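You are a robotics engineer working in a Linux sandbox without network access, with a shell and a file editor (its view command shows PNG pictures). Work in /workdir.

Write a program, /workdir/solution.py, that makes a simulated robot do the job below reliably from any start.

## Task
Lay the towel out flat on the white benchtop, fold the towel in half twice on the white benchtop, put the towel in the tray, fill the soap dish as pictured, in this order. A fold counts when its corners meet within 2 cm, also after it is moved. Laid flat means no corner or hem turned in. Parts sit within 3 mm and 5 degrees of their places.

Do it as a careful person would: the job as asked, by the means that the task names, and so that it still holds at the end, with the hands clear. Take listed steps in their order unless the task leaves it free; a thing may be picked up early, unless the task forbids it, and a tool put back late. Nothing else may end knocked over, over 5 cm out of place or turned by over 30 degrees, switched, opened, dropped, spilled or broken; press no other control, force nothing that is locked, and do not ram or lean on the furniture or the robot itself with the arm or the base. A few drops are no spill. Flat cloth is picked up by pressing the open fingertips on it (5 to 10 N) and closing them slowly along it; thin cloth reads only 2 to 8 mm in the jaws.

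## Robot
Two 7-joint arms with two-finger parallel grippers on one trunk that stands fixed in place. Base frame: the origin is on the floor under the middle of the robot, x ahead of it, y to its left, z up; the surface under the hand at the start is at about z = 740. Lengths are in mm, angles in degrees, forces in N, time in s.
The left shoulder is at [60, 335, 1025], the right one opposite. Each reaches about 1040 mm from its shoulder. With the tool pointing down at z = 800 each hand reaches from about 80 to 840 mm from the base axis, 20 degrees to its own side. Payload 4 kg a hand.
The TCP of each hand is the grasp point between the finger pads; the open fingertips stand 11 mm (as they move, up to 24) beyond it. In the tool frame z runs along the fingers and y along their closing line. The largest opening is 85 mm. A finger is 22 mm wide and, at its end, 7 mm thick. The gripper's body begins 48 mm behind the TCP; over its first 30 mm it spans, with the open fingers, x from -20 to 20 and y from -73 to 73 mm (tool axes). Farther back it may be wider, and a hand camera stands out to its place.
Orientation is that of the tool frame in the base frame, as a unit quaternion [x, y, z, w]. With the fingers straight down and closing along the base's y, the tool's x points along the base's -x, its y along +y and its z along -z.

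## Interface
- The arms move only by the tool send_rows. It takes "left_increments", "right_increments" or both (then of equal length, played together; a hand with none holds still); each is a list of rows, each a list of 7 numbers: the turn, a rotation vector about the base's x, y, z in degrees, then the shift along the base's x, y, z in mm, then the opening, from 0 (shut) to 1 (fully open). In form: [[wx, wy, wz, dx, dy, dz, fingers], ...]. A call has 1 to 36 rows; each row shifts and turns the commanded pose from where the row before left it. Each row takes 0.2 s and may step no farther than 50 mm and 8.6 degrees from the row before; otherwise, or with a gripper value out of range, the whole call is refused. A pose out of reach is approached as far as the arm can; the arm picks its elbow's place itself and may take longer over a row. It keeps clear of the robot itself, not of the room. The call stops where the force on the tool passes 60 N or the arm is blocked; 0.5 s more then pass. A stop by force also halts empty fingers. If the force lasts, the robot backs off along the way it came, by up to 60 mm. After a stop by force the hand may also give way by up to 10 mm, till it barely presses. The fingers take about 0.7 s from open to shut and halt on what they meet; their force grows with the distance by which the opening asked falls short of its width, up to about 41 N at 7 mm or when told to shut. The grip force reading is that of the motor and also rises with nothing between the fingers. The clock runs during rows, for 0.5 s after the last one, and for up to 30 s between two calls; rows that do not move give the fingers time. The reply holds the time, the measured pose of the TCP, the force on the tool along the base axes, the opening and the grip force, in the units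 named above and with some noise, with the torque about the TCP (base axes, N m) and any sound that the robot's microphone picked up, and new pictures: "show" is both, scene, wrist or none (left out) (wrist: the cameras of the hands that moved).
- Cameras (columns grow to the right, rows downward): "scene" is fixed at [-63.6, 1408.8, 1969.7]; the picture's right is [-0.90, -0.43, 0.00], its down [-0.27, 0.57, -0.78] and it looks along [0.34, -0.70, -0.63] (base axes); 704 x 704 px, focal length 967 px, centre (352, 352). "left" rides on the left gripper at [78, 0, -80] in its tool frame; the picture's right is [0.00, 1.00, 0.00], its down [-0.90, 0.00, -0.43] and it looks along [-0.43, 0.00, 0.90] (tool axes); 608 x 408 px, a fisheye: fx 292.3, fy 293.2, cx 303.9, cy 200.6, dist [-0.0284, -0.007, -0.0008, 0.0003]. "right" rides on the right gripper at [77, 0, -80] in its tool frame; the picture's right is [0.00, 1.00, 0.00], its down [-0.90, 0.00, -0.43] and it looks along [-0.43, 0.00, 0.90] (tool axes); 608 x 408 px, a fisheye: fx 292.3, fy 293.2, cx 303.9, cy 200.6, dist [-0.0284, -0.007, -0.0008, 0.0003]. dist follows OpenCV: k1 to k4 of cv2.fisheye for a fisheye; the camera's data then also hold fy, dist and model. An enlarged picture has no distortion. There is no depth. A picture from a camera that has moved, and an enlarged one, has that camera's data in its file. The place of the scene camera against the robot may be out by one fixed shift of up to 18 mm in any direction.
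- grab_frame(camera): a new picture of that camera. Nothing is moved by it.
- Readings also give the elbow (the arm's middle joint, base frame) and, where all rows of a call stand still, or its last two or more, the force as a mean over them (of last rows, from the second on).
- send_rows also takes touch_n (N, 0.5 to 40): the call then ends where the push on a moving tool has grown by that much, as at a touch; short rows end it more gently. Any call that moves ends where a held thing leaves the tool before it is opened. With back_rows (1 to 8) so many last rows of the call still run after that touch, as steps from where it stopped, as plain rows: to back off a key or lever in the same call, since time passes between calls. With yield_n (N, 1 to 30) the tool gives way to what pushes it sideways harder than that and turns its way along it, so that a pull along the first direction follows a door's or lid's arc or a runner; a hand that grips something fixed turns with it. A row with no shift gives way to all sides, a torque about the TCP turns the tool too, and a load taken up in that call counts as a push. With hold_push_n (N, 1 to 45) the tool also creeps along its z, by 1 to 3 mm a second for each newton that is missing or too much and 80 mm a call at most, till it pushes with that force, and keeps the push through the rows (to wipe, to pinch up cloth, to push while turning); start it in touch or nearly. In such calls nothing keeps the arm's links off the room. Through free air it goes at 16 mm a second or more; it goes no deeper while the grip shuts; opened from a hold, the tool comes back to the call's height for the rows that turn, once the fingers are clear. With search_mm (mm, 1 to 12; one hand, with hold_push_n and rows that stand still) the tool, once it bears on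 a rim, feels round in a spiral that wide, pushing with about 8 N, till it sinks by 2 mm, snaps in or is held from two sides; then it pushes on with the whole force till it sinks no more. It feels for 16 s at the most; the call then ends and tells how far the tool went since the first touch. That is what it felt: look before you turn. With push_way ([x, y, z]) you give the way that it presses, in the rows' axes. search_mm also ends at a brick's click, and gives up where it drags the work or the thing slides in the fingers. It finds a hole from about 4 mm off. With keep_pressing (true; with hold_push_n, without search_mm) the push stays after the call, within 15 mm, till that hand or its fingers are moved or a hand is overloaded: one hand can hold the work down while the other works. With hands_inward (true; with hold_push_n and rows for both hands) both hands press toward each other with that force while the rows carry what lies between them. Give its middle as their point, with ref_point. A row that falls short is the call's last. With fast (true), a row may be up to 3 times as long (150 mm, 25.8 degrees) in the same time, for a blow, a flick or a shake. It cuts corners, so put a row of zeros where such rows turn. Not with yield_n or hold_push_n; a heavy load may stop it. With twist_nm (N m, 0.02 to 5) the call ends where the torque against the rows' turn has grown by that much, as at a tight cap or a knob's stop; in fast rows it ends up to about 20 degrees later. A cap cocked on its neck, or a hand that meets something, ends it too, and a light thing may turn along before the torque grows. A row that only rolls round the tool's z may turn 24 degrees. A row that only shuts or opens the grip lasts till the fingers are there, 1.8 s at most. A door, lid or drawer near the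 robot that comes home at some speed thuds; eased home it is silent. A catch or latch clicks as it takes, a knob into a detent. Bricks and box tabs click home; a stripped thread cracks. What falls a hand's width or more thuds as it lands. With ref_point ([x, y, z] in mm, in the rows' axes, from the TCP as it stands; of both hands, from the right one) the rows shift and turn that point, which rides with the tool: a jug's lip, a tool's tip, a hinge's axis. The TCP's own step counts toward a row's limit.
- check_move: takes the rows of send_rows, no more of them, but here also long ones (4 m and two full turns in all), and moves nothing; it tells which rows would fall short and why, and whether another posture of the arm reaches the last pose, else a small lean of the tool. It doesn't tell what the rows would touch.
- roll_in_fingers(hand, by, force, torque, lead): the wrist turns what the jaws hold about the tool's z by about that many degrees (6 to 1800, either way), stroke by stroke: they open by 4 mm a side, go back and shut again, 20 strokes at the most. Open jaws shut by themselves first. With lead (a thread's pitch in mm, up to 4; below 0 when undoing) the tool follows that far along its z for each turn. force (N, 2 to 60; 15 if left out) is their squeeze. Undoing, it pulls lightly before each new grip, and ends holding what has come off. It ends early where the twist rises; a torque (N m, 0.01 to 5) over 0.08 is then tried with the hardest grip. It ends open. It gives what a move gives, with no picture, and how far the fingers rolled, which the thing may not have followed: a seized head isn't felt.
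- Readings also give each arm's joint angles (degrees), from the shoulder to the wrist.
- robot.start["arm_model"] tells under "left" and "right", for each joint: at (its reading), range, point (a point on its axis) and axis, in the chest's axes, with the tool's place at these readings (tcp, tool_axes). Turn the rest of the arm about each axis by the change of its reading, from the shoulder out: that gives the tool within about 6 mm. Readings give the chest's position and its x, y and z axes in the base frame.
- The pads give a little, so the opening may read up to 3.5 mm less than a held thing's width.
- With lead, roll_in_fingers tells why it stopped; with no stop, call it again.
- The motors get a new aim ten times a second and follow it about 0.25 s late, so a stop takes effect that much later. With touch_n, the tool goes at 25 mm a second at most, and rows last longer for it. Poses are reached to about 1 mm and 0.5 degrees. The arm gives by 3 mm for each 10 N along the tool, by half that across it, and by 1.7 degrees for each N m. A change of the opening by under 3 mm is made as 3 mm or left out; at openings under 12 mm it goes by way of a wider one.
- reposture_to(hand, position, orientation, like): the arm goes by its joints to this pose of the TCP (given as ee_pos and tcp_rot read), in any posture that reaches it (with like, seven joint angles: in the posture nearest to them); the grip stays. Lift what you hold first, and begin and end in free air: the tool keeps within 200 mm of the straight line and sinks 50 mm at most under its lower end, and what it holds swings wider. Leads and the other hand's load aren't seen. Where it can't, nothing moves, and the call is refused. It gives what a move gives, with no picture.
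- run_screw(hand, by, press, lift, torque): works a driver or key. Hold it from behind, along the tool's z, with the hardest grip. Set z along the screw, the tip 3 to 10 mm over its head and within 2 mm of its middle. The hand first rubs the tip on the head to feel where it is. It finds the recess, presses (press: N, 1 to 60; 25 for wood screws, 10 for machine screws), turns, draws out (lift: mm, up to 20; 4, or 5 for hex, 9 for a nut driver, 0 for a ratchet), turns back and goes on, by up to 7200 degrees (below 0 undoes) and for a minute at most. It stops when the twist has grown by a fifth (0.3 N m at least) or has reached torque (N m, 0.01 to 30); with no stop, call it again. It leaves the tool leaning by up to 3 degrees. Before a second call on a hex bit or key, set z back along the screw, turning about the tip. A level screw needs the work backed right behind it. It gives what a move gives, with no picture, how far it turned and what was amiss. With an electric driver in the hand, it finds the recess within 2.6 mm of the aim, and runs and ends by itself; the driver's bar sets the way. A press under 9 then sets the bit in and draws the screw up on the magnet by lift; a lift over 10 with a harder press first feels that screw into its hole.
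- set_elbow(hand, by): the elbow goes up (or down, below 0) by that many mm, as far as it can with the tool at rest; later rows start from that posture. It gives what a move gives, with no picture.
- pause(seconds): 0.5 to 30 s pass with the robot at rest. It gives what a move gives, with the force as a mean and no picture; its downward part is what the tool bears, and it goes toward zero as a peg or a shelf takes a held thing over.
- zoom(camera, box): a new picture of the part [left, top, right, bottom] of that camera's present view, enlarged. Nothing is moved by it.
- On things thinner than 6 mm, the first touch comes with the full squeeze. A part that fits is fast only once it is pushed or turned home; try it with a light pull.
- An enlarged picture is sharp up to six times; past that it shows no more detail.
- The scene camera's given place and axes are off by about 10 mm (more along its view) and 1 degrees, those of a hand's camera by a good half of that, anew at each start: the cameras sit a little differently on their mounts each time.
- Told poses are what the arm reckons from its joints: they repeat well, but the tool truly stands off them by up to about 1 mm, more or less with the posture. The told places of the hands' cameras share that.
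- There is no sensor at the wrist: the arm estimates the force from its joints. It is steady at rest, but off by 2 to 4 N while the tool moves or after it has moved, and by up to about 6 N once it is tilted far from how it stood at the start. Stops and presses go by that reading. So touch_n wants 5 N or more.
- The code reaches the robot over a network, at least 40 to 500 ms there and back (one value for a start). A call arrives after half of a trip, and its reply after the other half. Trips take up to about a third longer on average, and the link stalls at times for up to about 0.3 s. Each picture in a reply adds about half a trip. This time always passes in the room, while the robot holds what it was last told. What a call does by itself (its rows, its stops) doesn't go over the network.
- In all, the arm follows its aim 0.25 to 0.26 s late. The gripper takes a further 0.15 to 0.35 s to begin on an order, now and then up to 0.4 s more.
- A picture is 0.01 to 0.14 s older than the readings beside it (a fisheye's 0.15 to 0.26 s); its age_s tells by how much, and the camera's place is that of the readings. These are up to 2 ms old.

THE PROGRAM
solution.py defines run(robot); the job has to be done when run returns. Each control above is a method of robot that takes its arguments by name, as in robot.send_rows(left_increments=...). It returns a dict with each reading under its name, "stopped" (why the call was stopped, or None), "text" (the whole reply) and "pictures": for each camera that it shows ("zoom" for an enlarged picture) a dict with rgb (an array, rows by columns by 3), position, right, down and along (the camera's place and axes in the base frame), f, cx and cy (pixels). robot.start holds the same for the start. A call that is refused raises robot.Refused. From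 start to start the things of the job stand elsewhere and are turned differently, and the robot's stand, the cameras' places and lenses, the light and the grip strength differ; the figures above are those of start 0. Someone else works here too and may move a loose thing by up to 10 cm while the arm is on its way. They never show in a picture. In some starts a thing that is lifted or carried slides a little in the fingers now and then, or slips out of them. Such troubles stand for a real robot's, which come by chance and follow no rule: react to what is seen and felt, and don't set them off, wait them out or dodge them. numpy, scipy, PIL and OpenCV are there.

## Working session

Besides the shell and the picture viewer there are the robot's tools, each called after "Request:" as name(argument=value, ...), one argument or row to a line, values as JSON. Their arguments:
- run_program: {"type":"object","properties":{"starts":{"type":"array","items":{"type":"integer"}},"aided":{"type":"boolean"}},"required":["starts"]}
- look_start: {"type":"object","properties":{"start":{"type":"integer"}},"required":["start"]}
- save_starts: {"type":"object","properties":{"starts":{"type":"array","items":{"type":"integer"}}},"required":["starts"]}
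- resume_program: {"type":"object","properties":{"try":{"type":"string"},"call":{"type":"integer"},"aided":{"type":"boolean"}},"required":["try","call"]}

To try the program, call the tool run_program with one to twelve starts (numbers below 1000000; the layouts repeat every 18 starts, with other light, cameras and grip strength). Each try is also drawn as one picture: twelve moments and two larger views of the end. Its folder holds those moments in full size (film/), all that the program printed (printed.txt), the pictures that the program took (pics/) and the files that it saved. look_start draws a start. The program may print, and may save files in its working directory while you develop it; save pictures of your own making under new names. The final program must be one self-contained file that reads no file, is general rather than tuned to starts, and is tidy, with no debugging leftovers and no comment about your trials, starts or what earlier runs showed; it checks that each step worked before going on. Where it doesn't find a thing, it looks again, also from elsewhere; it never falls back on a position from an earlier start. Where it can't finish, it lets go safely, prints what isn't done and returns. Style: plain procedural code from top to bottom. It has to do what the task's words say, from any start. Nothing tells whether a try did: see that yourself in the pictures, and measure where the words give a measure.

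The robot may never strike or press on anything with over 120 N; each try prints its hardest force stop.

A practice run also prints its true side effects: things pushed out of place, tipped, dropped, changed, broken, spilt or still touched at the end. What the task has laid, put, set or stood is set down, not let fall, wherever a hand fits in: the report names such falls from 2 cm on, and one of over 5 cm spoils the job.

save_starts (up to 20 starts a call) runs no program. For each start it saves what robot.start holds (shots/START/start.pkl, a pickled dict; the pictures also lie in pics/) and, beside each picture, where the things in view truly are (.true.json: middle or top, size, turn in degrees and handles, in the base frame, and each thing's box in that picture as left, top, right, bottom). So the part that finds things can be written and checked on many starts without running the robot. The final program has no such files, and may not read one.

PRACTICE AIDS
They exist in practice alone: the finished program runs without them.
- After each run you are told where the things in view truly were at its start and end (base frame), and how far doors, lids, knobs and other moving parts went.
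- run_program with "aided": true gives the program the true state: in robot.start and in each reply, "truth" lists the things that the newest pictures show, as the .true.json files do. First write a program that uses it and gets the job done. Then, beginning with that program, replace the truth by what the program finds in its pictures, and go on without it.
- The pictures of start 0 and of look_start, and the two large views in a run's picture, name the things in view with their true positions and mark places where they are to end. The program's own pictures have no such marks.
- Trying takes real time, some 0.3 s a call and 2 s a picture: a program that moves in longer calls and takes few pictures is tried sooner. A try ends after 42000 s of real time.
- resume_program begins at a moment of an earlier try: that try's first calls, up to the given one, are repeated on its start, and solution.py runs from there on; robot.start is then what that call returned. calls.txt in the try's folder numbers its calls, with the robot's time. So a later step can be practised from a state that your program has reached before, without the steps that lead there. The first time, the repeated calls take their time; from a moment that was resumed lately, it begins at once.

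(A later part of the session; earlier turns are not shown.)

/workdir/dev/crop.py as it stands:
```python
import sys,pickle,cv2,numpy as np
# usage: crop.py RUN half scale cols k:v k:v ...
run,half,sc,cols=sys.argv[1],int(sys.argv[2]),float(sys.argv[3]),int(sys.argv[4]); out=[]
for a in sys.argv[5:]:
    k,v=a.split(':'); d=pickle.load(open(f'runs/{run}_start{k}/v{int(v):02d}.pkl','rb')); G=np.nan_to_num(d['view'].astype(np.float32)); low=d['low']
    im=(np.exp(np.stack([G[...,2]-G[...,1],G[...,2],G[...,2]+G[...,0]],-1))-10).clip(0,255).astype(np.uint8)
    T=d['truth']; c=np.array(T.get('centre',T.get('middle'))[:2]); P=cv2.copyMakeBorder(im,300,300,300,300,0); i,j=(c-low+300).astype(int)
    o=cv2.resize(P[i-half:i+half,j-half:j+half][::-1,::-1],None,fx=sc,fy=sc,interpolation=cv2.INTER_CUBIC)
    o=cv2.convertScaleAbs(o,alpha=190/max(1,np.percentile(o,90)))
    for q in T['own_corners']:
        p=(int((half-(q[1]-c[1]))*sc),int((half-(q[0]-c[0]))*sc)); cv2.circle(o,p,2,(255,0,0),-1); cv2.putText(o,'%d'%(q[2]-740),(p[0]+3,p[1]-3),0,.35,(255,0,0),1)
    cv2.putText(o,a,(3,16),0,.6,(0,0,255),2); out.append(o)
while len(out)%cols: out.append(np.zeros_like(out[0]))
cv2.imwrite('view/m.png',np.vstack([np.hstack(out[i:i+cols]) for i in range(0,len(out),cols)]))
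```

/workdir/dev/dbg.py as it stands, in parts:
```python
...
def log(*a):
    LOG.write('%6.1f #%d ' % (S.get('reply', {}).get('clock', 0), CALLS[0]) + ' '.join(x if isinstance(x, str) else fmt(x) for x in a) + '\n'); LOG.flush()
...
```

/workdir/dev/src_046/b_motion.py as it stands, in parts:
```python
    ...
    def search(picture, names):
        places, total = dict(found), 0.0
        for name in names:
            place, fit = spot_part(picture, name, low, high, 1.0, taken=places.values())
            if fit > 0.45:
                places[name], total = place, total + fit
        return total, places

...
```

Request:
run_program(
  starts=[22,26,33,19,18,29],
  aided=true,
)

```text
start 22: the program ran to its end; ended at 1080 s after 478 calls; force stops 0; side effects: none; picture: runs/048_start22/film.png
truly, at the start (base frame, mm): towel middle [469.0, 37.0, 762.0], its own corners [[564.0, 60.0, 743.0], [471.0, -60.0, 743.0], [497.0, -56.0, 761.0], [462.0, 155.0, 743.0]], 27% lying open; white benchtop top [650.0, 10.0, 740.0], turned -90.0 degrees; wash tray top [570.0, 315.0, 746.0], turned -97.0 degrees; soap dish middle [462.0, -431.0, 765.0], turned -179.0 degrees; drain grid middle [423.0, -299.0, 746.0], turned -110.0 degrees; loofah pad middle [412.0, -194.0, 745.0], turned -118.0 degrees; round soap middle [337.0, -400.0, 748.0], turned -180.0 degrees; dish lid middle [516.0, -206.0, 754.0], turned -80.0 degrees; soap leaflet middle [764.0, -229.0, 873.0], turned -107.0 degrees; peel carton middle [500.0, -660.0, 749.0], turned -100.0 degrees; tray middle [570.0, 315.0, 754.0], turned -97.0 degrees; rosewater carton middle [590.0, -665.0, 749.0], turned -86.0 degrees; turmeric carton middle [400.0, -665.0, 749.0], turned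 -82.0 degrees
truly, at the end (base frame, mm): towel middle [436.0, -69.0, 743.0], its own corners [[584.0, 121.0, 743.0], [585.0, -260.0, 744.0], [303.0, -270.0, 743.0], [294.0, 126.0, 745.0]], 96% lying open; white benchtop top [650.0, 10.0, 740.0], turned -90.0 degrees; wash tray top [570.0, 315.0, 746.0], turned -97.0 degrees; soap dish middle [462.0, -431.0, 765.0], turned -179.0 degrees; drain grid middle [573.0, -383.0, 746.0], turned -109.0 degrees; loofah pad middle [381.0, -471.0, 745.0], turned -119.0 degrees; round soap middle [337.0, -400.0, 748.0], turned -180.0 degrees; dish lid middle [548.0, -471.0, 754.0], turned -83.0 degrees
truly, parts that move: gift box left front ear turns from 90 (shut) to 0 (open) degrees: -0 at the start, -0 to -0 on the way, -0 at the end; gift box left side turns from 90 (shut) to 0 (open) degrees: -0 at the start, -0 to -0 on the way, -0 at the end; gift box left back ear turns from 90 (shut) to 0 (open) degrees: 0 at the start, 0 to 0 on the way, 0 at the end; gift box left lid wing turns from 90 (shut) to 0 (open) degrees: 0 at the start, 0 to 0 on the way, 0 at the end

start 26: the program ran to its end; ended at 1067 s after 457 calls; force stops 0; side effects: none; picture: runs/048_start26/film.png
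truly, at the start (base frame, mm): towel middle [627.0, 94.0, 761.0], its own corners [[710.0, 154.0, 743.0], [662.0, 17.0, 743.0], [656.0, -52.0, 781.0], [583.0, 203.0, 743.0]], 32% lying open; white benchtop top [750.0, 60.0, 740.0], turned -90.0 degrees; wash tray top [628.0, 330.0, 746.0], turned -97.0 degrees; soap dish middle [550.0, -206.0, 765.0], turned -164.0 degrees; drain grid middle [468.0, -414.0, 746.0], turned 75.0 degrees; loofah pad middle [721.0, -208.0, 745.0], turned 13.0 degrees; round soap middle [518.0, -315.0, 748.0], turned 60.0 degrees; dish lid middle [656.0, -348.0, 754.0], turned -44.0 degrees; tray middle [628.0, 330.0, 754.0], turned -97.0 degrees; turmeric carton middle [500.0, -615.0, 749.0], turned -82.0 degrees
truly, at the end (base frame, mm): towel middle [536.0, -56.0, 743.0], its own corners [[397.0, -256.0, 743.0], [398.0, 142.0, 743.0], [687.0, 133.0, 744.0], [688.0, -246.0, 743.0]], 98% lying open; white benchtop top [750.0, 60.0, 740.0], turned -90.0 degrees; wash tray top [628.0, 330.0, 746.0], turned -97.0 degrees; soap dish middle [566.0, -423.0, 765.0], turned -164.0 degrees; drain grid middle [468.0, -414.0, 746.0], turned 75.0 degrees; loofah pad middle [421.0, -367.0, 745.0], turned 13.0 degrees; round soap middle [621.0, -367.0, 748.0], turned 60.0 degrees; dish lid middle [669.0, -423.0, 754.0], turned -44.0 degrees
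truly, parts that move: gift box left front ear turns from 90 (shut) to 0 (open) degrees: -0 at the start, -0 to -0 on the way, -0 at the end; gift box left side turns from 90 (shut) to 0 (open) degrees: -0 at the start, -0 to -0 on the way, -0 at the end; gift box left back ear turns from 90 (shut) to 0 (open) degrees: 0 at the start, 0 to 0 on the way, 0 at the end; gift box left lid wing turns from 90 (shut) to 0 (open) degrees: 0 at the start, 0 to 0 on the way, 0 at the end; gift box inner wall turns from 90 (shut) to 0 (open) degrees: 0 at the start, 0 to 0 on the way, 0 at the end

start 33: the program ran to its end; ended at 1063 s after 482 calls; force stops 0; side effects: none; picture: runs/048_start33/film.png
truly, at the start (base frame, mm): towel middle [554.0, 134.0, 761.0], its own corners [[653.0, 124.0, 743.0], [526.0, 45.0, 743.0], [516.0, 17.0, 783.0], [592.0, 250.0, 744.0]], 29% lying open; white benchtop top [700.0, 110.0, 740.0], turned -90.0 degrees; wash tray top [516.0, 447.0, 746.0], turned -73.0 degrees; soap dish middle [429.0, -36.0, 765.0], turned -179.0 degrees; drain grid middle [559.0, -90.0, 746.0], turned -152.0 degrees; loofah pad middle [473.0, -346.0, 745.0], turned 175.0 degrees; round soap middle [388.0, -227.0, 748.0], turned 175.0 degrees; dish lid middle [573.0, -288.0, 754.0], turned 75.0 degrees; tray middle [516.0, 447.0, 754.0], turned -73.0 degrees; peel carton middle [550.0, -560.0, 749.0], turned -100.0 degrees; soap leaflet middle [887.0, -129.0, 873.0], turned -74.0 degrees; turmeric carton middle [450.0, -565.0, 749.0], turned -82.0 degrees
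truly, at the end (base frame, mm): towel middle [495.0, 48.0, 743.0], its own corners [[640.0, 237.0, 743.0], [646.0, -139.0, 743.0], [358.0, -157.0, 743.0], [349.0, 239.0, 744.0]], 98% lying open; white benchtop top [700.0, 110.0, 740.0], turned -90.0 degrees; wash tray top [517.0, 450.0, 746.0], turned -73.0 degrees; soap dish middle [378.0, -373.0, 765.0], turned -180.0 degrees; drain grid middle [529.0, -308.0, 746.0], turned -152.0 degrees; loofah pad middle [473.0, -346.0, 745.0], turned 175.0 degrees; round soap middle [635.0, -309.0, 748.0], turned 176.0 degrees; dish lid middle [570.0, -373.0, 754.0], turned 75.0 degrees; tray middle [517.0, 450.0, 754.0], turned -73.0 degrees
truly, parts that move: gift box left front ear turns from 90 (shut) to 0 (open) degrees: -0 at the start, -0 to -0 on the way, -0 at the end; gift box left side turns from 90 (shut) to 0 (open) degrees: -0 at the start, -0 to -0 on the way, -0 at the end; gift box left back ear turns from 90 (shut) to 0 (open) degrees: 0 at the start, 0 to 0 on the way, 0 at the end; gift box left lid wing turns from 90 (shut) to 0 (open) degrees: 0 at the start, 0 to 0 on the way, 0 at the end; gift box inner wall turns from 90 (shut) to 0 (open) degrees: 0 at the start, 0 to 0 on the way, 0 at the end; gift box wall top turns from 90 (shut) to 0 (open) degrees: -0 at the start, -0 to -0 on the way, -0 at the end; gift box front wall turns from 90 (shut) to 0 (open) degrees: -0 at the start, -0 to -0 on the way, -0 at the end

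start 19: the program ran to its end; ended at 1167 s after 484 calls; force stops 0; side effects: none; picture: runs/048_start19/film.png
truly, at the start (base frame, mm): towel middle [638.0, -118.0, 762.0], its own corners [[730.0, -81.0, 743.0], [652.0, -208.0, 743.0], [657.0, -240.0, 783.0], [617.0, 3.0, 743.0]], 29% lying open; white benchtop top [800.0, -90.0, 740.0], turned -90.0 degrees; wash tray top [644.0, 235.0, 746.0], turned -102.0 degrees; soap dish middle [564.0, -445.0, 765.0], turned 85.0 degrees; drain grid middle [585.0, -558.0, 746.0], turned 167.0 degrees; loofah pad middle [475.0, -479.0, 745.0], turned 103.0 degrees; round soap middle [538.0, -302.0, 748.0], turned -24.0 degrees; dish lid middle [702.0, -426.0, 754.0], turned -110.0 degrees; tray middle [644.0, 235.0, 754.0], turned -102.0 degrees
truly, at the end (base frame, mm): towel middle [631.0, -132.0, 743.0], its own corners [[459.0, -307.0, 744.0], [520.0, 85.0, 743.0], [795.0, 38.0, 743.0], [745.0, -352.0, 750.0]], 97% lying open; white benchtop top [800.0, -90.0, 740.0], turned -90.0 degrees; wash tray top [644.0, 235.0, 746.0], turned -102.0 degrees; soap dish middle [702.0, -539.0, 765.0], turned 85.0 degrees; drain grid middle [585.0, -558.0, 746.0], turned 167.0 degrees; loofah pad middle [475.0, -479.0, 745.0], turned 103.0 degrees; round soap middle [470.0, -570.0, 748.0], turned -27.0 degrees; dish lid middle [629.0, -468.0, 754.0], turned -110.0 degrees
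truly, parts that move: gift box left back ear turns from 90 (shut) to 0 (open) degrees: 0 at the start, 0 to 0 on the way, 0 at the end; gift box left side turns from 90 (shut) to 0 (open) degrees: -0 at the start, -0 to -0 on the way, -0 at the end; gift box left lid wing turns from 90 (shut) to 0 (open) degrees: 0 at the start, 0 to 0 on the way, 0 at the end; gift box left front ear turns from 90 (shut) to 0 (open) degrees: -0 at the start, -0 to -0 on the way, -0 at the end; gift box inner wall turns from 90 (shut) to 0 (open) degrees: 0 at the start, 0 to 0 on the way, 0 at the end; gift box wall top turns from 90 (shut) to 0 (open) degrees: -0 at the start, -0 to -0 on the way, -0 at the end

start 18: the program ran to its end; ended at 1080 s after 421 calls; force stops 0; side effects: none; picture: runs/048_start18/film.png
truly, at the start (base frame, mm): towel middle [573.0, 41.0, 762.0], its own corners [[672.0, 36.0, 743.0], [551.0, -56.0, 743.0], [566.0, -57.0, 761.0], [598.0, 165.0, 743.0]], 28% lying open; white benchtop top [750.0, 60.0, 740.0], turned -90.0 degrees; wash tray top [683.0, 357.0, 746.0], turned -68.0 degrees; soap dish middle [700.0, -226.0, 765.0], turned -168.0 degrees; drain grid middle [556.0, -166.0, 746.0], turned -150.0 degrees; loofah pad middle [593.0, -311.0, 745.0], turned -32.0 degrees; round soap middle [602.0, -409.0, 748.0], turned -165.0 degrees; dish lid middle [429.0, -406.0, 754.0], turned 177.0 degrees; turmeric carton middle [500.0, -615.0, 749.0], turned -82.0 degrees; peel carton middle [600.0, -610.0, 749.0], turned -100.0 degrees; rosewater carton middle [690.0, -615.0, 749.0], turned -86.0 degrees
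truly, at the end (base frame, mm): towel middle [540.0, -50.0, 743.0], its own corners [[692.0, 135.0, 743.0], [688.0, -242.0, 743.0], [402.0, -249.0, 743.0], [401.0, 148.0, 744.0]], 96% lying open; white benchtop top [750.0, 60.0, 740.0], turned -90.0 degrees; wash tray top [683.0, 357.0, 746.0], turned -68.0 degrees; soap dish middle [683.0, -423.0, 765.0], turned -172.0 degrees; drain grid middle [643.0, -359.0, 746.0], turned -151.0 degrees; loofah pad middle [523.0, -366.0, 745.0], turned -33.0 degrees; round soap middle [602.0, -409.0, 748.0], turned -165.0 degrees; dish lid middle [429.0, -406.0, 754.0], turned 177.0 degrees
truly, parts that move: gift box left front ear turns from 90 (shut) to 0 (open) degrees: -0 at the start, -0 to -0 on the way, -0 at the end; gift box left side turns from 90 (shut) to 0 (open) degrees: -0 at the start, -0 to -0 on the way, -0 at the end; gift box left back ear turns from 90 (shut) to 0 (open) degrees: 0 at the start, 0 to 0 on the way, 0 at the end; gift box front wall turns from 90 (shut) to 0 (open) degrees: -0 at the start, -0 to -0 on the way, -0 at the end; gift box wall top turns from 90 (shut) to 0 (open) degrees: -0 at the start, -0 to -0 on the way, -0 at the end; gift box left lid wing turns from 90 (shut) to 0 (open) degrees: 0 at the start, 0 to 0 on the way, 0 at the end

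start 29: the program ran to its end; ended at 1086 s after 469 calls; force stops 0; side effects: none; picture: runs/048_start29/film.png
truly, at the start (base frame, mm): towel middle [555.0, 72.0, 761.0], its own corners [[643.0, 117.0, 743.0], [581.0, -25.0, 743.0], [592.0, -16.0, 764.0], [519.0, 190.0, 743.0]], 28% lying open; white benchtop top [700.0, 60.0, 740.0], turned -90.0 degrees; wash tray top [580.0, 362.0, 746.0], turned -74.0 degrees; soap dish middle [647.0, -149.0, 765.0], turned -49.0 degrees; drain grid middle [446.0, -382.0, 746.0], turned 83.0 degrees; loofah pad middle [646.0, -265.0, 745.0], turned -111.0 degrees; round soap middle [506.0, -307.0, 748.0], turned 96.0 degrees; dish lid middle [531.0, -204.0, 754.0], turned -37.0 degrees; tray middle [580.0, 362.0, 754.0], turned -74.0 degrees; turmeric carton middle [450.0, -615.0, 749.0], turned -82.0 degrees; peel carton middle [550.0, -610.0, 749.0], turned -100.0 degrees
truly, at the end (base frame, mm): towel middle [490.0, -36.0, 743.0], its own corners [[640.0, -228.0, 743.0], [634.0, 155.0, 744.0], [355.0, 164.0, 743.0], [347.0, -233.0, 744.0]], 97% lying open; white benchtop top [700.0, 60.0, 740.0], turned -90.0 degrees; wash tray top [580.0, 362.0, 746.0], turned -74.0 degrees; soap dish middle [633.0, -421.0, 765.0], turned -49.0 degrees; drain grid middle [446.0, -382.0, 746.0], turned 83.0 degrees; loofah pad middle [370.0, -422.0, 745.0], turned -110.0 degrees; round soap middle [545.0, -375.0, 748.0], turned 97.0 degrees; dish lid middle [376.0, -351.0, 754.0], turned -37.0 degrees
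truly, parts that move: gift box left front ear turns from 90 (shut) to 0 (open) degrees: -0 at the start, -0 to -0 on the way, -0 at the end; gift box left side turns from 90 (shut) to 0 (open) degrees: -0 at the start, -0 to -0 on the way, -0 at the end; gift box left back ear turns from 90 (shut) to 0 (open) degrees: 0 at the start, 0 to 0 on the way, 0 at the end; gift box left lid wing turns from 90 (shut) to 0 (open) degrees: 0 at the start, 0 to 0 on the way, 0 at the end; gift box front wall turns from 90 (shut) to 0 (open) degrees: -0 at the start, -0 to -0 on the way, -0 at the end; gift box inner wall turns from 90 (shut) to 0 (open) degrees: 0 at the start, 0 to 0 on the way, 0 at the end; gift box wall top turns from 90 (shut) to 0 (open) degrees: -0 at the start, -0 to -0 on the way, -0 at the end
```

```bash
cd /workdir; cat > dev/f1v.py <<'E'
import sys,re,glob,numpy as np
np.set_printoptions(suppress=True,precision=0,linewidth=220)
def corners(l): return np.array(eval(re.search(r'(\(\(.*?\)\))',l.split('true')[-1] if 'VIEW' in l else l).group(1)),float)
def hand(l,h): return np.array(eval(re.search(r' %s(\([-\d.,]+\)) w'%h,l).group(1)))
rows=[]
for run in sys.argv[1:]:
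  for d in sorted(glob.glob('runs/%s*'%run)):
    L=open(d+'/log.txt').read().split('\n')
    for i,l in enumerate(L):
        if '> fold_lengthwise' not in l: continue
        name=l.split()[-1]
        v=[x for x in L[:i] if 'VIEW' in x][-1]; C=corners(v); rest=L[i+1:]
        j=next(k for k,x in enumerate(rest) if 'VIEW' in x); seg=rest[:j]
        p=next(x for x in seg if 'pinch' in x); after=corners(rest[j])
        sn=next((x for x in seg if 'SNAP' in x),None)
        if not sn: rows.append('%s %s FAIL %s'%(name,d[9:],[x[:150] for x in seg if '!!' in x or 'MISHAP' in x][:1])); continue
        o=np.argsort(C[:,0]); near=sorted(o[:2],key=lambda k:-C[k,1]); far=sorted(o[2:],key=lambda k:-C[k,1])
        out='%s %s s%s v%s|'%(name,d[9:],re.search(r'SNAP (\d+)',sn).group(1),re.search(r'VIEW (\d+)',rest[j]).group(1))
        for h,n,f in zip('LR',near,far):
            out+=' %s grip%s w%s'%(h,hand(p,h)[:2]-C[n,:2],re.search(r' %s\([-\d.,]+\) w(\S+)'%h,p).group(1))
            S=corners(sn); out+=' land%s z%d unroll%s z%d'%(S[n,:2]-hand(sn,h)[:2],S[n,2]-740,after[n,:2]-hand(sn,h)[:2],after[n,2]-740)
            out+=' farmoved%s |'%(after[f,:2]-C[f,:2])
        rows.append(re.sub(r'\s+',' ',out.replace('.]',']').replace('. ',' ').replace('[ ','[')))
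print('\n'.join(sorted(rows)))
E
python dev/f1v.py 048
```

```text
A start18 FAIL [" 538.5 #188 !! pinch Mishap('the left hand does not hold the towel') L(432,129,2.55) w0.8 F(-2,0,12) R(424,-225,2.47) w7.2 F(-3,0,11) (6.3,44.8,-32.3,"]
A start18 s1 v8| L grip[23 -17] w7.6 land[-22 7] z14 unroll[37 11] z14 farmoved[0 2] | R grip[25 18] w2.8 land[-1 -14] z16 unroll[12 -11] z34 farmoved[1 -1] |
A start18 s4 v16| L grip[26 -18] w7.6 land[-22 6] z14 unroll[36 12] z13 farmoved[0 1] | R grip[23 17] w6.0 land[-1 -14] z16 unroll[6 -8] z32 farmoved[2 -3] |
A start18 s5 v19| L grip[25 -18] w6.4 land[-24 6] z15 unroll[37 17] z11 farmoved[0 2] | R grip[21 18] w4.4 land[-1 -15] z17 unroll[41 -11] z13 farmoved[-2 -2] |
A start19 FAIL [" 931.9 #356 MISHAP Mishap('the left hand did not get there: stopped in row 6 (right hand): the held thing left the tool; the commanded pose is now the"]
A start19 s1 v9| L grip[24 -18] w8.7 land[-22 7] z14 unroll[33 12] z21 farmoved[0 1] | R grip[22 18] w8.4 land[-3 -16] z15 unroll[19 -9] z18 farmoved[1 0] |
A start19 s2 v12| L grip[25 -19] w8.7 land[-13 13] z14 unroll[30 16] z20 farmoved[0 1] | R grip[24 17] w3.6 land[-2 -13] z15 unroll[29 -9] z20 farmoved[1 0] |
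A start19 s5 v20| L grip[24 -20] w7.2 land[-22 8] z14 unroll[34 11] z17 farmoved[0 1] | R grip[23 18] w8.4 land[-3 -15] z14 unroll[16 -11] z17 farmoved[3 -1] |
A start22 FAIL [" 425.2 #168 !! pinch Mishap('the left hand does not hold the towel') L(310,112,2.75) w0.9 F(-2,0,13) R(313,-241,2.66) w3.2 F(-3,-1,10) (16.0,39.6,-34."]
A start22 s2 v15| L grip[25 -16] w8.4 land[-22 7] z14 unroll[36 12] z13 farmoved[1 1] | R grip[22 19] w8.1 land[-1 -15] z14 unroll[21 -7] z13 farmoved[2 -1] |
A start22 s3 v18| L grip[24 -18] w8.1 land[-23 7] z14 unroll[35 13] z14 farmoved[1 1] | R grip[21 19] w8.1 land[-2 -16] z16 unroll[26 -10] z13 farmoved[3 0] |
A start22 s6 v25| L grip[22 -18] w8.7 land[-22 7] z14 unroll[37 13] z13 farmoved[0 2] | R grip[23 16] w6.4 land[-2 -13] z16 unroll[31 -6] z17 farmoved[1 0] |
A start22 s7 v28| L grip[23 -20] w3.2 land[-23 -3] z14 unroll[40 11] z11 farmoved[0 1] | R grip[23 17] w8.1 land[-3 -16] z16 unroll[26 -8] z15 farmoved[2 0] |
A start26 FAIL [" 309.1 #119 !! pinch Mishap('the left hand does not hold the towel') L(423,113,2.47) w0.3 F(-4,0,12) R(412,-233,2.76) w3.2 F(-2,0,11) (9.4,44.7,-32.2,"]
A start26 FAIL [" 911.4 #352 !! pinch Mishap('the left hand does not hold the towel') L(416,110,2.29) w0.0 F(-1,0,11) R(408,-234,2.35) w3.5 F(-4,-1,11) (12.0,43.5,-29."]
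A start26 s2 v11| L grip[24 -17] w8.1 land[-23 7] z14 unroll[34 11] z19 farmoved[0 0] | R grip[24 16] w6.7 land[-4 -14] z15 unroll[26 -4] z16 farmoved[3 0] |
A start26 s3 v14| L grip[25 -17] w8.4 land[-22 7] z14 unroll[35 10] z21 farmoved[0 -1] | R grip[23 17] w7.5 land[-2 -14] z15 unroll[23 -5] z15 farmoved[2 0] |
A start26 s6 v20| L grip[24 -18] w7.5 land[-23 8] z14 unroll[34 12] z19 farmoved[0 1] | R grip[24 17] w7.2 land[-3 -15] z15 unroll[28 -6] z15 farmoved[1 0] |
A start29 s1 v7| L grip[24 -19] w7.2 land[-2 18] z15 unroll[29 12] z15 farmoved[0 0] | R grip[21 18] w8.0 land[-22 -7] z14 unroll[33 -11] z17 farmoved[0 0] |
A start29 s2 v10| L grip[24 -19] w7.6 land[-2 18] z14 unroll[33 11] z15 farmoved[0 0] | R grip[23 17] w8.0 land[-22 -8] z14 unroll[33 -14] z15 farmoved[1 0] |
A start29 s5 v18| L grip[22 -18] w7.2 land[-2 17] z16 unroll[35 9] z15 farmoved[1 0] | R grip[22 17] w8.4 land[-22 -8] z14 unroll[32 -12] z17 farmoved[2 -1] |
A start29 s6 v25| L grip[23 -19] w8.0 land[-2 18] z16 unroll[33 12] z15 farmoved[0 0] | R grip[24 19] w7.6 land[-23 -9] z15 unroll[33 -12] z16 farmoved[2 0] |
A start33 s10 v27| L grip[22 -14] w8.5 land[-21 4] z14 unroll[38 10] z14 farmoved[0 3] | R grip[24 19] w6.1 land[-2 -14] z15 unroll[32 -9] z12 farmoved[3 0] |
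A start33 s2 v9| L grip[24 -14] w8.2 land[-21 3] z14 unroll[37 10] z14 farmoved[1 1] | R grip[23 19] w8.8 land[-2 -16] z14 unroll[13 -10] z20 farmoved[2 -1] |
A start33 s3 v12| L grip[24 -14] w7.5 land[-22 5] z14 unroll[37 11] z14 farmoved[0 1] | R grip[23 19] w8.5 land[-3 -18] z15 unroll[26 -12] z14 farmoved[4 0] |
A start33 s6 v18| L grip[23 -15] w8.5 land[-21 5] z14 unroll[39 10] z13 farmoved[0 1] | R grip[23 20] w6.8 land[-1 -13] z14 unroll[26 -4] z13 farmoved[2 -1] |
A start33 s7 v21| L grip[23 -16] w7.5 land[-23 7] z14 unroll[36 13] z12 farmoved[0 0] | R grip[25 20] w8.2 land[-3 -18] z15 unroll[26 -12] z14 farmoved[2 -1] |
B start18 FAIL [" 316.1 #110 !! pinch Mishap('the left hand does not hold the towel') L(420,115,2.69) w0.0 F(-3,0,12) R(414,-229,2.24) w4.0 F(-2,0,12) (2.60,48.0,-42.2"]
B start18 s2 v12| L grip[30 -17] w8.0 land[-20 11] z14 unroll[39 16] z11 farmoved[0 4] | R grip[28 19] w7.2 land[-3 -17] z17 unroll[40 -13] z14 farmoved[1 -1] |
B start18 s6 v22| L grip[28 -19] w5.6 land[-17 10] z15 unroll[46 15] z9 farmoved[-2 0] | R grip[30 21] w3.2 land[-15 -22] z27 unroll[34 -12] z9 farmoved[-1 1] |
B start19 s3 v16| L grip[30 -20] w7.6 land[-25 8] z15 unroll[38 15] z9 farmoved[0 -1] | R grip[30 20] w3.6 land[-1 -16] z18 unroll[44 -12] z15 farmoved[-1 -2] |
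B start22 s0 v11| L grip[29 -17] w8.4 land[-17 11] z15 unroll[55 17] z9 farmoved[0 0] | R grip[27 17] w8.4 land[-3 -14] z16 unroll[43 -13] z13 farmoved[0 0] |
B start22 s4 v20| L grip[29 -17] w7.5 land[-24 4] z15 unroll[36 15] z13 farmoved[1 0] | R grip[28 16] w4.1 land[-2 -13] z15 unroll[47 -7] z14 farmoved[3 0] |
B start26 s0 v7| L grip[29 -18] w6.1 land[-13 9] z13 unroll[60 16] z14 farmoved[1 0] | R grip[28 16] w4.3 land[-2 -16] z16 unroll[36 -12] z16 farmoved[-1 1] |
B start26 s4 v16| L grip[31 -20] w3.5 land[-15 7] z15 unroll[47 12] z12 farmoved[-1 3] | R grip[28 16] w6.7 land[-2 -13] z17 unroll[46 -7] z14 farmoved[-4 -5] |
B start26 s7 v25| L grip[30 -18] w7.5 land[-17 12] z14 unroll[51 16] z15 farmoved[0 0] | R grip[29 18] w4.1 land[-2 -15] z17 unroll[43 -16] z11 farmoved[0 1] |
B start29 s3 v12| L grip[29 -18] w8.4 land[-2 14] z14 unroll[48 9] z16 farmoved[-5 5] | R grip[27 17] w8.4 land[-24 -5] z14 unroll[35 -13] z16 farmoved[-1 -4] |
B start29 s7 v28| L grip[29 -20] w7.6 land[-3 19] z16 unroll[35 16] z16 farmoved[-3 1] | R grip[28 16] w6.1 land[-15 -10] z14 unroll[37 -14] z10 farmoved[2 2] |
B start33 s0 v5| L grip[26 -16] w4.4 land[-2 15] z17 unroll[45 16] z15 farmoved[0 0] | R grip[29 20] w3.7 land[-2 -20] z17 unroll[36 -18] z13 farmoved[2 1] |
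B start33 s4 v14| L grip[28 -14] w8.5 land[-24 2] z14 unroll[39 14] z13 farmoved[0 2] | R grip[29 18] w4.4 land[-2 -15] z17 unroll[44 -9] z15 farmoved[-4 -3] |
B start33 s8 v23| L grip[30 -15] w7.5 land[-23 4] z14 unroll[40 13] z14 farmoved[0 4] | R grip[27 20] w7.5 land[-2 -15] z17 unroll[39 -12] z14 farmoved[-10 -5] |
D start18 s0 v6| L grip[24 -18] w4.8 land[-2 18] z17 unroll[36 19] z16 farmoved[0 0] | R grip[25 15] w4.8 land[-1 -14] z19 unroll[33 -15] z12 farmoved[0 0] |
D start18 s3 v14| L grip[23 -18] w4.8 land[0 17] z19 unroll[36 15] z16 farmoved[0 2] | R grip[24 18] w4.0 land[-1 -18] z18 unroll[33 -14] z17 farmoved[1 -3] |
D start18 s7 v24| L grip[26 -16] w4.0 land[-1 16] z17 unroll[35 17] z15 farmoved[0 1] | R grip[24 19] w4.8 land[-1 -18] z18 unroll[34 -13] z15 farmoved[0 0] |
D start19 s0 v7| L grip[25 -21] w4.0 land[-1 17] z18 unroll[36 16] z19 farmoved[-1 2] | R grip[24 19] w4.4 land[-2 -20] z16 unroll[33 -16] z16 farmoved[2 0] |
D start19 s4 v18| L grip[25 -19] w4.0 land[1 18] z20 unroll[32 17] z18 farmoved[0 1] | R grip[23 17] w4.4 land[-2 -20] z15 unroll[27 -16] z17 farmoved[1 0] |
D start22 s1 v13| L grip[22 -13] w4.3 land[-1 13] z19 unroll[35 16] z15 farmoved[1 0] | R grip[24 17] w4.3 land[-1 -18] z16 unroll[34 -14] z14 farmoved[0 0] |
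D start22 s5 v23| L grip[24 -19] w4.3 land[0 18] z18 unroll[41 20] z16 farmoved[0 -2] | R grip[22 18] w4.3 land[-2 -12] z16 unroll[36 -13] z14 farmoved[-4 -2] |
D start26 s1 v9| L grip[27 -18] w4.1 land[-1 16] z17 unroll[37 15] z19 farmoved[-1 2] | R grip[24 17] w4.1 land[-2 -15] z18 unroll[33 -12] z19 farmoved[2 0] |
D start26 s5 v18| L grip[26 -18] w4.1 land[-2 15] z16 unroll[34 18] z19 farmoved[-4 6] | R grip[23 17] w5.5 land[-1 -15] z17 unroll[24 -13] z21 farmoved[0 0] |
D start26 s8 v27| L grip[25 -19] w4.1 land[-2 16] z17 unroll[36 16] z18 farmoved[-2 5] | R grip[23 16] w4.1 land[-1 -15] z18 unroll[27 -13] z18 farmoved[0 0] |
D start29 s0 v5| L grip[24 -19] w5.7 land[-2 18] z17 unroll[36 16] z13 farmoved[0 0] | R grip[23 18] w5.3 land[-1 -17] z19 unroll[32 -16] z18 farmoved[0 -1] |
D start29 s4 v16| L grip[26 -18] w4.2 land[-1 17] z17 unroll[37 14] z19 farmoved[0 1] | R grip[24 19] w4.2 land[-1 -18] z18 unroll[33 -15] z18 farmoved[1 0] |
D start33 s1 v7| L grip[25 -13] w4.4 land[0 13] z18 unroll[37 12] z16 farmoved[-1 3] | R grip[22 19] w4.4 land[-2 -19] z17 unroll[29 -14] z17 farmoved[0 0] |
D start33 s5 v16| L grip[24 -17] w4.4 land[-1 15] z17 unroll[35 12] z16 farmoved[-1 1] | R grip[22 19] w4.8 land[-2 -19] z16 unroll[27 -13] z16 farmoved[0 -1] |
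D start33 s9 v25| L grip[24 -16] w4.4 land[-1 15] z17 unroll[36 14] z17 farmoved[-1 4] | R grip[22 20] w4.4 land[-2 -19] z17 unroll[33 -13] z14 farmoved[3 0] |
E start18 FAIL [" 505.8 #176 !! pinch Mishap('the left hand does not hold the towel') L(419,133,3.3) w0.0 F(0,0,4) R(414,-228,3.5) w0.0 F(0,1,4) (9.6,42.0,-27.3,113,34"]
E start18 FAIL [" 798.6 #279 !! pinch Mishap('the left hand does not hold the towel') L(408,122,2.39) w0.0 F(-2,-1,12) R(422,-240,3.4) w6.0 F(-2,0,12) (11.5,42.2,-27.8"]
E start19 FAIL [" 489.0 #187 MISHAP Mishap('the left hand did not get there: stopped in row 3 (left hand): the held thing left the tool; the commanded pose is now the "]
E start19 FAIL [" 862.0 #329 !! pinch Mishap('the left hand does not hold the towel') L(472,24.3,2.59) w0.0 F(-1,0,12) R(463,-338,2.29) w0.0 F(-2,0,12) (22.5,49.5,-23."]
E start22 FAIL [" 657.1 #260 !! pinch Mishap('the right hand does not hold the towel') L(305,105,3.3) w1.2 F(2,0,4) R(323,-257,3.5) w0.0 F(0,-1,2) (20.1,38.0,-30.5,127"]
E start22 FAIL [" 991.5 #395 !! pinch Mishap('the left hand does not hold the towel') L(317,115,3.5) w0.0 F(1,0,4) R(316,-249,3.1) w1.2 F(-1,0,4) (17.4,38.4,-31.0,126,"]
E start26 FAIL [" 276.7 #107 !! pinch Mishap('the left hand does not hold the towel') L(414,113,2.49) w0.0 F(-2,0,12) R(405,-232,2.79) w0.0 F(-2,0,12) (13.6,42.4,-26.0"]
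E start26 FAIL [" 545.2 #210 !! pinch Mishap('the left hand does not hold the towel') L(433,127,2.55) w0.9 F(-3,0,12) R(423,-236,2.42) w1.7 F(-1,0,11) (13.5,42.1,-22.1"]
E start26 FAIL [" 848.2 #327 !! pinch Mishap('the left hand does not hold the towel') L(420,128,2.55) w0.9 F(-3,0,11) R(419,-237,2.19) w0.0 F(-3,-1,11) (15.8,40.7,-18."]
E start29 FAIL [" 402.5 #157 !! pinch Mishap('the left hand does not hold the towel') L(367,138,2.69) w0.0 F(0,0,11) R(359,-225,2.39) w0.0 F(-2,-2,11) (11.6,39.3,-28.4"]
E start29 FAIL [" 899.0 #351 !! pinch Mishap('the left hand does not hold the towel') L(372,135,2.39) w0.0 F(1,0,12) R(368,-224,2.19) w0.0 F(-1,-1,13) (20.1,37.2,-16.1"]
E start33 FAIL [" 481.3 #198 !! pinch Mishap('the left hand does not hold the towel') L(372,238,3.3) w0.0 F(-1,0,2) R(363,-127,3.1) w0.0 F(0,0,3) (3.8,34.7,-16.7,129,2"]
E start33 FAIL [" 767.9 #314 !! pinch Mishap('the right hand does not hold the towel') L(372,236,2.52) w1.7 F(0,2,11) R(365,-129,2.79) w0.0 F(-3,0,11) (8.1,34.2,-11.2,"]
E start33 FAIL ["1054.3 #432 !! pinch Mishap('the left hand does not hold the towel') L(367,226,3.1) w0.0 F(0,2,3) R(376,-139,3.5) w0.0 F(0,-1,3) (9.2,34.0,-12.0,129,2"]
```

```bash
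cd /workdir; python dev/crop.py 048 230 0.9 3 26:9 26:18 19:18 22:13 33:16 29:5; python - <<'E'
import cv2,numpy as np
a=cv2.imread('view/m.png'); b=np.hstack([cv2.resize(cv2.imread(f),(414,414)) for f in ('runs/048_start26/s01.jpg','runs/048_start19/s04.jpg','runs/048_start22/s01.jpg')])
cv2.imwrite('view/m.png',np.vstack([a,b]))
E
```

```text
(no output)
```

View /workdir/view/m.png

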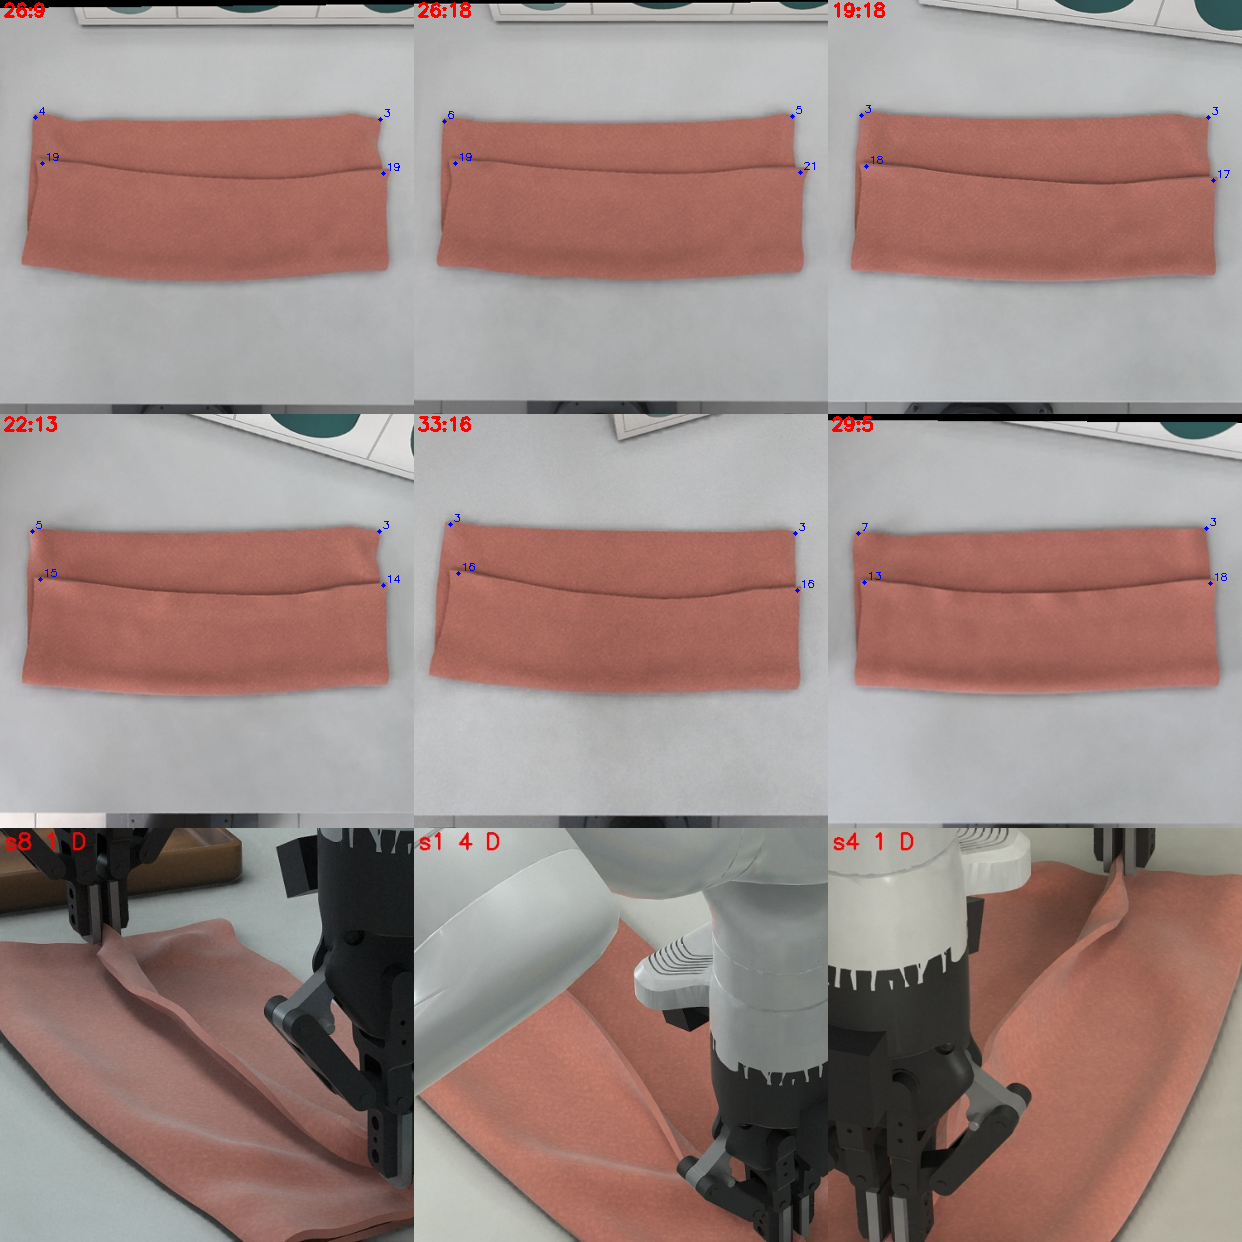

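```bash
cd /workdir; python dev/story.py 046 | grep -o "F1 v[^]]*\]\|F2 v[^]]*\]\|TRAY v[^]]*\]" | sort | cut -c1-90 | head -70
```

```text
F1 v12[154x410 f0.93 3,-15,z12 0,-7,z10]
F1 v12[159x407 f0.89 -61,0,z15 1,-4,z14]
F1 v13[158x405 f0.91 2,-13,z10 2,0,z9]
F1 v14[153x415 f0.94 10,-18,z12 -2,-13,z14]
F1 v15[151x422 f0.93 -48,-13,z32 -64,-8,z19]
F1 v17[160x406 f0.91 2,-10,z12 0,5,z18]
F1 v23[153x412 f0.93 -60,-9,z15 -54,-3,z21]
F1 v23[159x405 f0.91 2,-12,z16 -2,-9,z9]
F1 v29[157x403 f0.92 0,-11,z16 2,-1,z11]
F1 v29[159x413 f0.90 14,-12,z9 4,-6,z9]
F1 v30[157x405 f0.92 5,-11,z10 0,-3,z10]
F1 v30[157x410 f0.92 7,-13,z11 3,-2,z15]
F1 v36[162x407 f0.90 9,-15,z10 1,1,z9]
F1 v38[151x411 f0.95 -55,-16,z24 6,-6,z11]
F1 v42[162x407 f0.90 10,-15,z9 0,-4,z13]
F1 v44[155x410 f0.91 -60,-5,z15 -24,-1,z40]
F1 v45[151x414 f0.95 -61,-12,z18 1,-4,z8]
F1 v49[152x408 f0.96 11,-7,z5 4,-2,z7]
F1 v4[153x419 f0.91 -70,-8,z15 -39,-6,z30]
F1 v4[155x406 f0.93 1,-12,z10 2,-1,z11]
F1 v4[157x417 f0.87 -68,-8,z17 -41,-11,z33]
F1 v4[159x402 f0.91 -3,-17,z11 -5,0,z11]
F1 v5[150x415 f0.95 -59,-22,z21 -5,-10,z13]
F1 v5[152x411 f0.95 11,-16,z9 -2,-12,z8]
F1 v6[153x405 f0.96 6,-10,z10 4,-2,z11]
F1 v6[153x409 f0.95 8,-10,z13 5,-4,z12]
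F1 v6[154x402 f0.96 3,-6,z10 4,1,z8]
F1 v8[159x404 f0.91 0,-15,z15 4,2,z12]
F1 v9[152x422 f0.90 -59,-11,z19 -42,-11,z31]
F2 v10[156x209 f0.94 MAX14 -8,-5,z29 -2,-14,z14 5,-5,z8]
F2 v10[158x212 f0.92 MAX12 -5,-3,z31 -1,-12,z14 3,-2,z9]
F2 v10[158x213 f0.91 MAX20 -10,-6,z30 -8,-17,z15 4,0,z8]
F2 v12[160x209 f0.93 MAX10 -6,-1,z25 -2,-2,z14 4,3,z11]
F2 v16[156x204 f0.96 MAX12 -12,-4,z32 -2,-9,z15 -1,-7,z8]
F2 v17[157x207 f0.95 MAX11 1,7,z29 0,-4,z16 2,-1,z10]
F2 v21[158x212 f0.93 MAX12 -6,4,z31 -3,-8,z17 1,4,z9]
F2 v27[156x209 f0.95 MAX19 -7,-13,z31 -5,-19,z18 -2,-9,z10]
F2 v34[155x211 f0.94 MAX14 -2,2,z31 -3,-12,z19 -2,-4,z11]
F2 v34[159x209 f0.93 MAX13 -11,-8,z29 0,-13,z13 2,-3,z9]
F2 v53[161x210 f0.90 MAX18 -13,1,z35 -5,-12,z23 5,-3,z8]
F2 v8[157x208 f0.94 MAX10 -4,1,z29 -8,-7,z15 1,-1,z11]
F2 v8[163x204 f0.93 MAX10 -8,-7,z23 -8,-4,z17 -6,1,z10]
TRAY v12[159x207 f0.94 MAX9 -4,2,z28 -7,-6,z15 1,-1,z11]
TRAY v12[163x204 f0.93 MAX9 -7,-7,z22 -8,-5,z16 -5,0,z10]
TRAY v14[157x208 f0.95 MAX14 -8,-5,z29 -2,-14,z14 5,-5,z8]
TRAY v14[158x210 f0.78 MAX12 -4,-3,z30 0,-12,z14 4,-2,z9]
TRAY v16[160x209 f0.94 MAX8 -4,-1,z25 -1,-3,z14 4,2,z11]
TRAY v20[156x204 f0.96 MAX10 -10,-3,z32 -2,-9,z15 0,-7,z8]
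TRAY v21[155x206 f0.95 MAX11 2,8,z29 0,-3,z16 2,0,z10]
TRAY v25[157x210 f0.94 MAX13 -5,5,z31 -4,-8,z15 1,4,z9]
TRAY v31[162x209 f0.93 MAX18 -7,-13,z29 -5,-18,z17 -2,-9,z10]
TRAY v38[155x212 f0.79 MAX14 -2,4,z32 -3,-10,z19 -2,-3,z11]
TRAY v57[162x209 f0.90 MAX18 -13,3,z35 -6,-12,z21 4,-3,z8]
```

```bash
cd /workdir; python dev/crop.py 046 140 1.45 3 27:13 27:15 20:13 20:15 24:17 19:15; grep -A16 "> put_in_tray" runs/046_start27/log.txt | cut -c1-330
```

```text
 413.1 #173 > put_in_tray ({middle:(475,154) way:(0.02,1.00) size:(159,211) gap:13.9})
 416.1 #175 VIEW 14 size (158,210) gap 0.78 true ((547,50.0,754),(551,60.0,749),(547,62.0,743),(543,59.0,770)) 0.26 hem 10.0 (((400,185),0.70),((393,46.1),0.22),((555,253),0.77),((550,46.2),0.54),((398,242),0.50))
 432.5 #180 scoop_stack  -> None L(486,102,8.7) w12.4 F(0,-4,14) R(330,-581,341) w85.2 F(0,-1,0)
 434.9 #182 SNAP 2 up ((535,109,849),(530,105,836),(529,100,817),(538,166,874)) 0.19 L(485,142,83.7) w10.8 F(0,-1,1) R(330,-581,341) w85.2 F(0,-1,0) (42.9,36.5,29.0,99.2,-21.4,50.6,-3.6) (-13.1,7.9,35.3,90.8,-4.7,82.6,48.7)
 434.9 #182 layer_left_behind ((552,47.5),(-0.02,-1.00),(1.00,-0.02)) -> False 
 451.8 #188 VIEW 15 size (164,221) gap 0.92 true ((760,467,755),(754,468,749),(734,467,749),(748,475,774)) 0.27 hem 16.4 (((681,335),0.77),((579,576),0.65),((509,428),0.49))
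 451.8 #188 SPREAD 17.3
 451.8 #188 corners_meet ({middle:(636,453) way:(0.88,-0.48) size:(164,221) gap:14.3},(0.95,0.31)) -> True 
 451.8 #188 lies_folded_in_tray () -> True 
 455.9 #190 > move_part (dish,(431,-135))
 460.5 #192 measure (pic,dish,(433,-372)) -> (433,-373) 
 466.9 #195 pick_part (dish,(431,-135)) -> 180 L(643,472,322) w85.2 F(0,0,1) R(432,-374,26.1) w70.0 F(1,-1,0)
 474.9 #199 put_part_down ((431,-135),24) -> None L(643,472,322) w85.2 F(0,-1,1) R(430,-135,101) w84.8 F(0,-2,-1)
 477.5 #201 > insert_part (grid)
 481.9 #203 measure (pic,grid,(492,-330)) -> (492,-331) 
 488.8 #206 pick_part (grid,(432,-134)) -> 180 L(643,472,322) w85.2 F(-1,0,1) R(492,-331,5.3) w58.0 F(0,-3,0)
 492.4 #208 measure (pic,dish,(432,-134)) -> (431,-135) 
```

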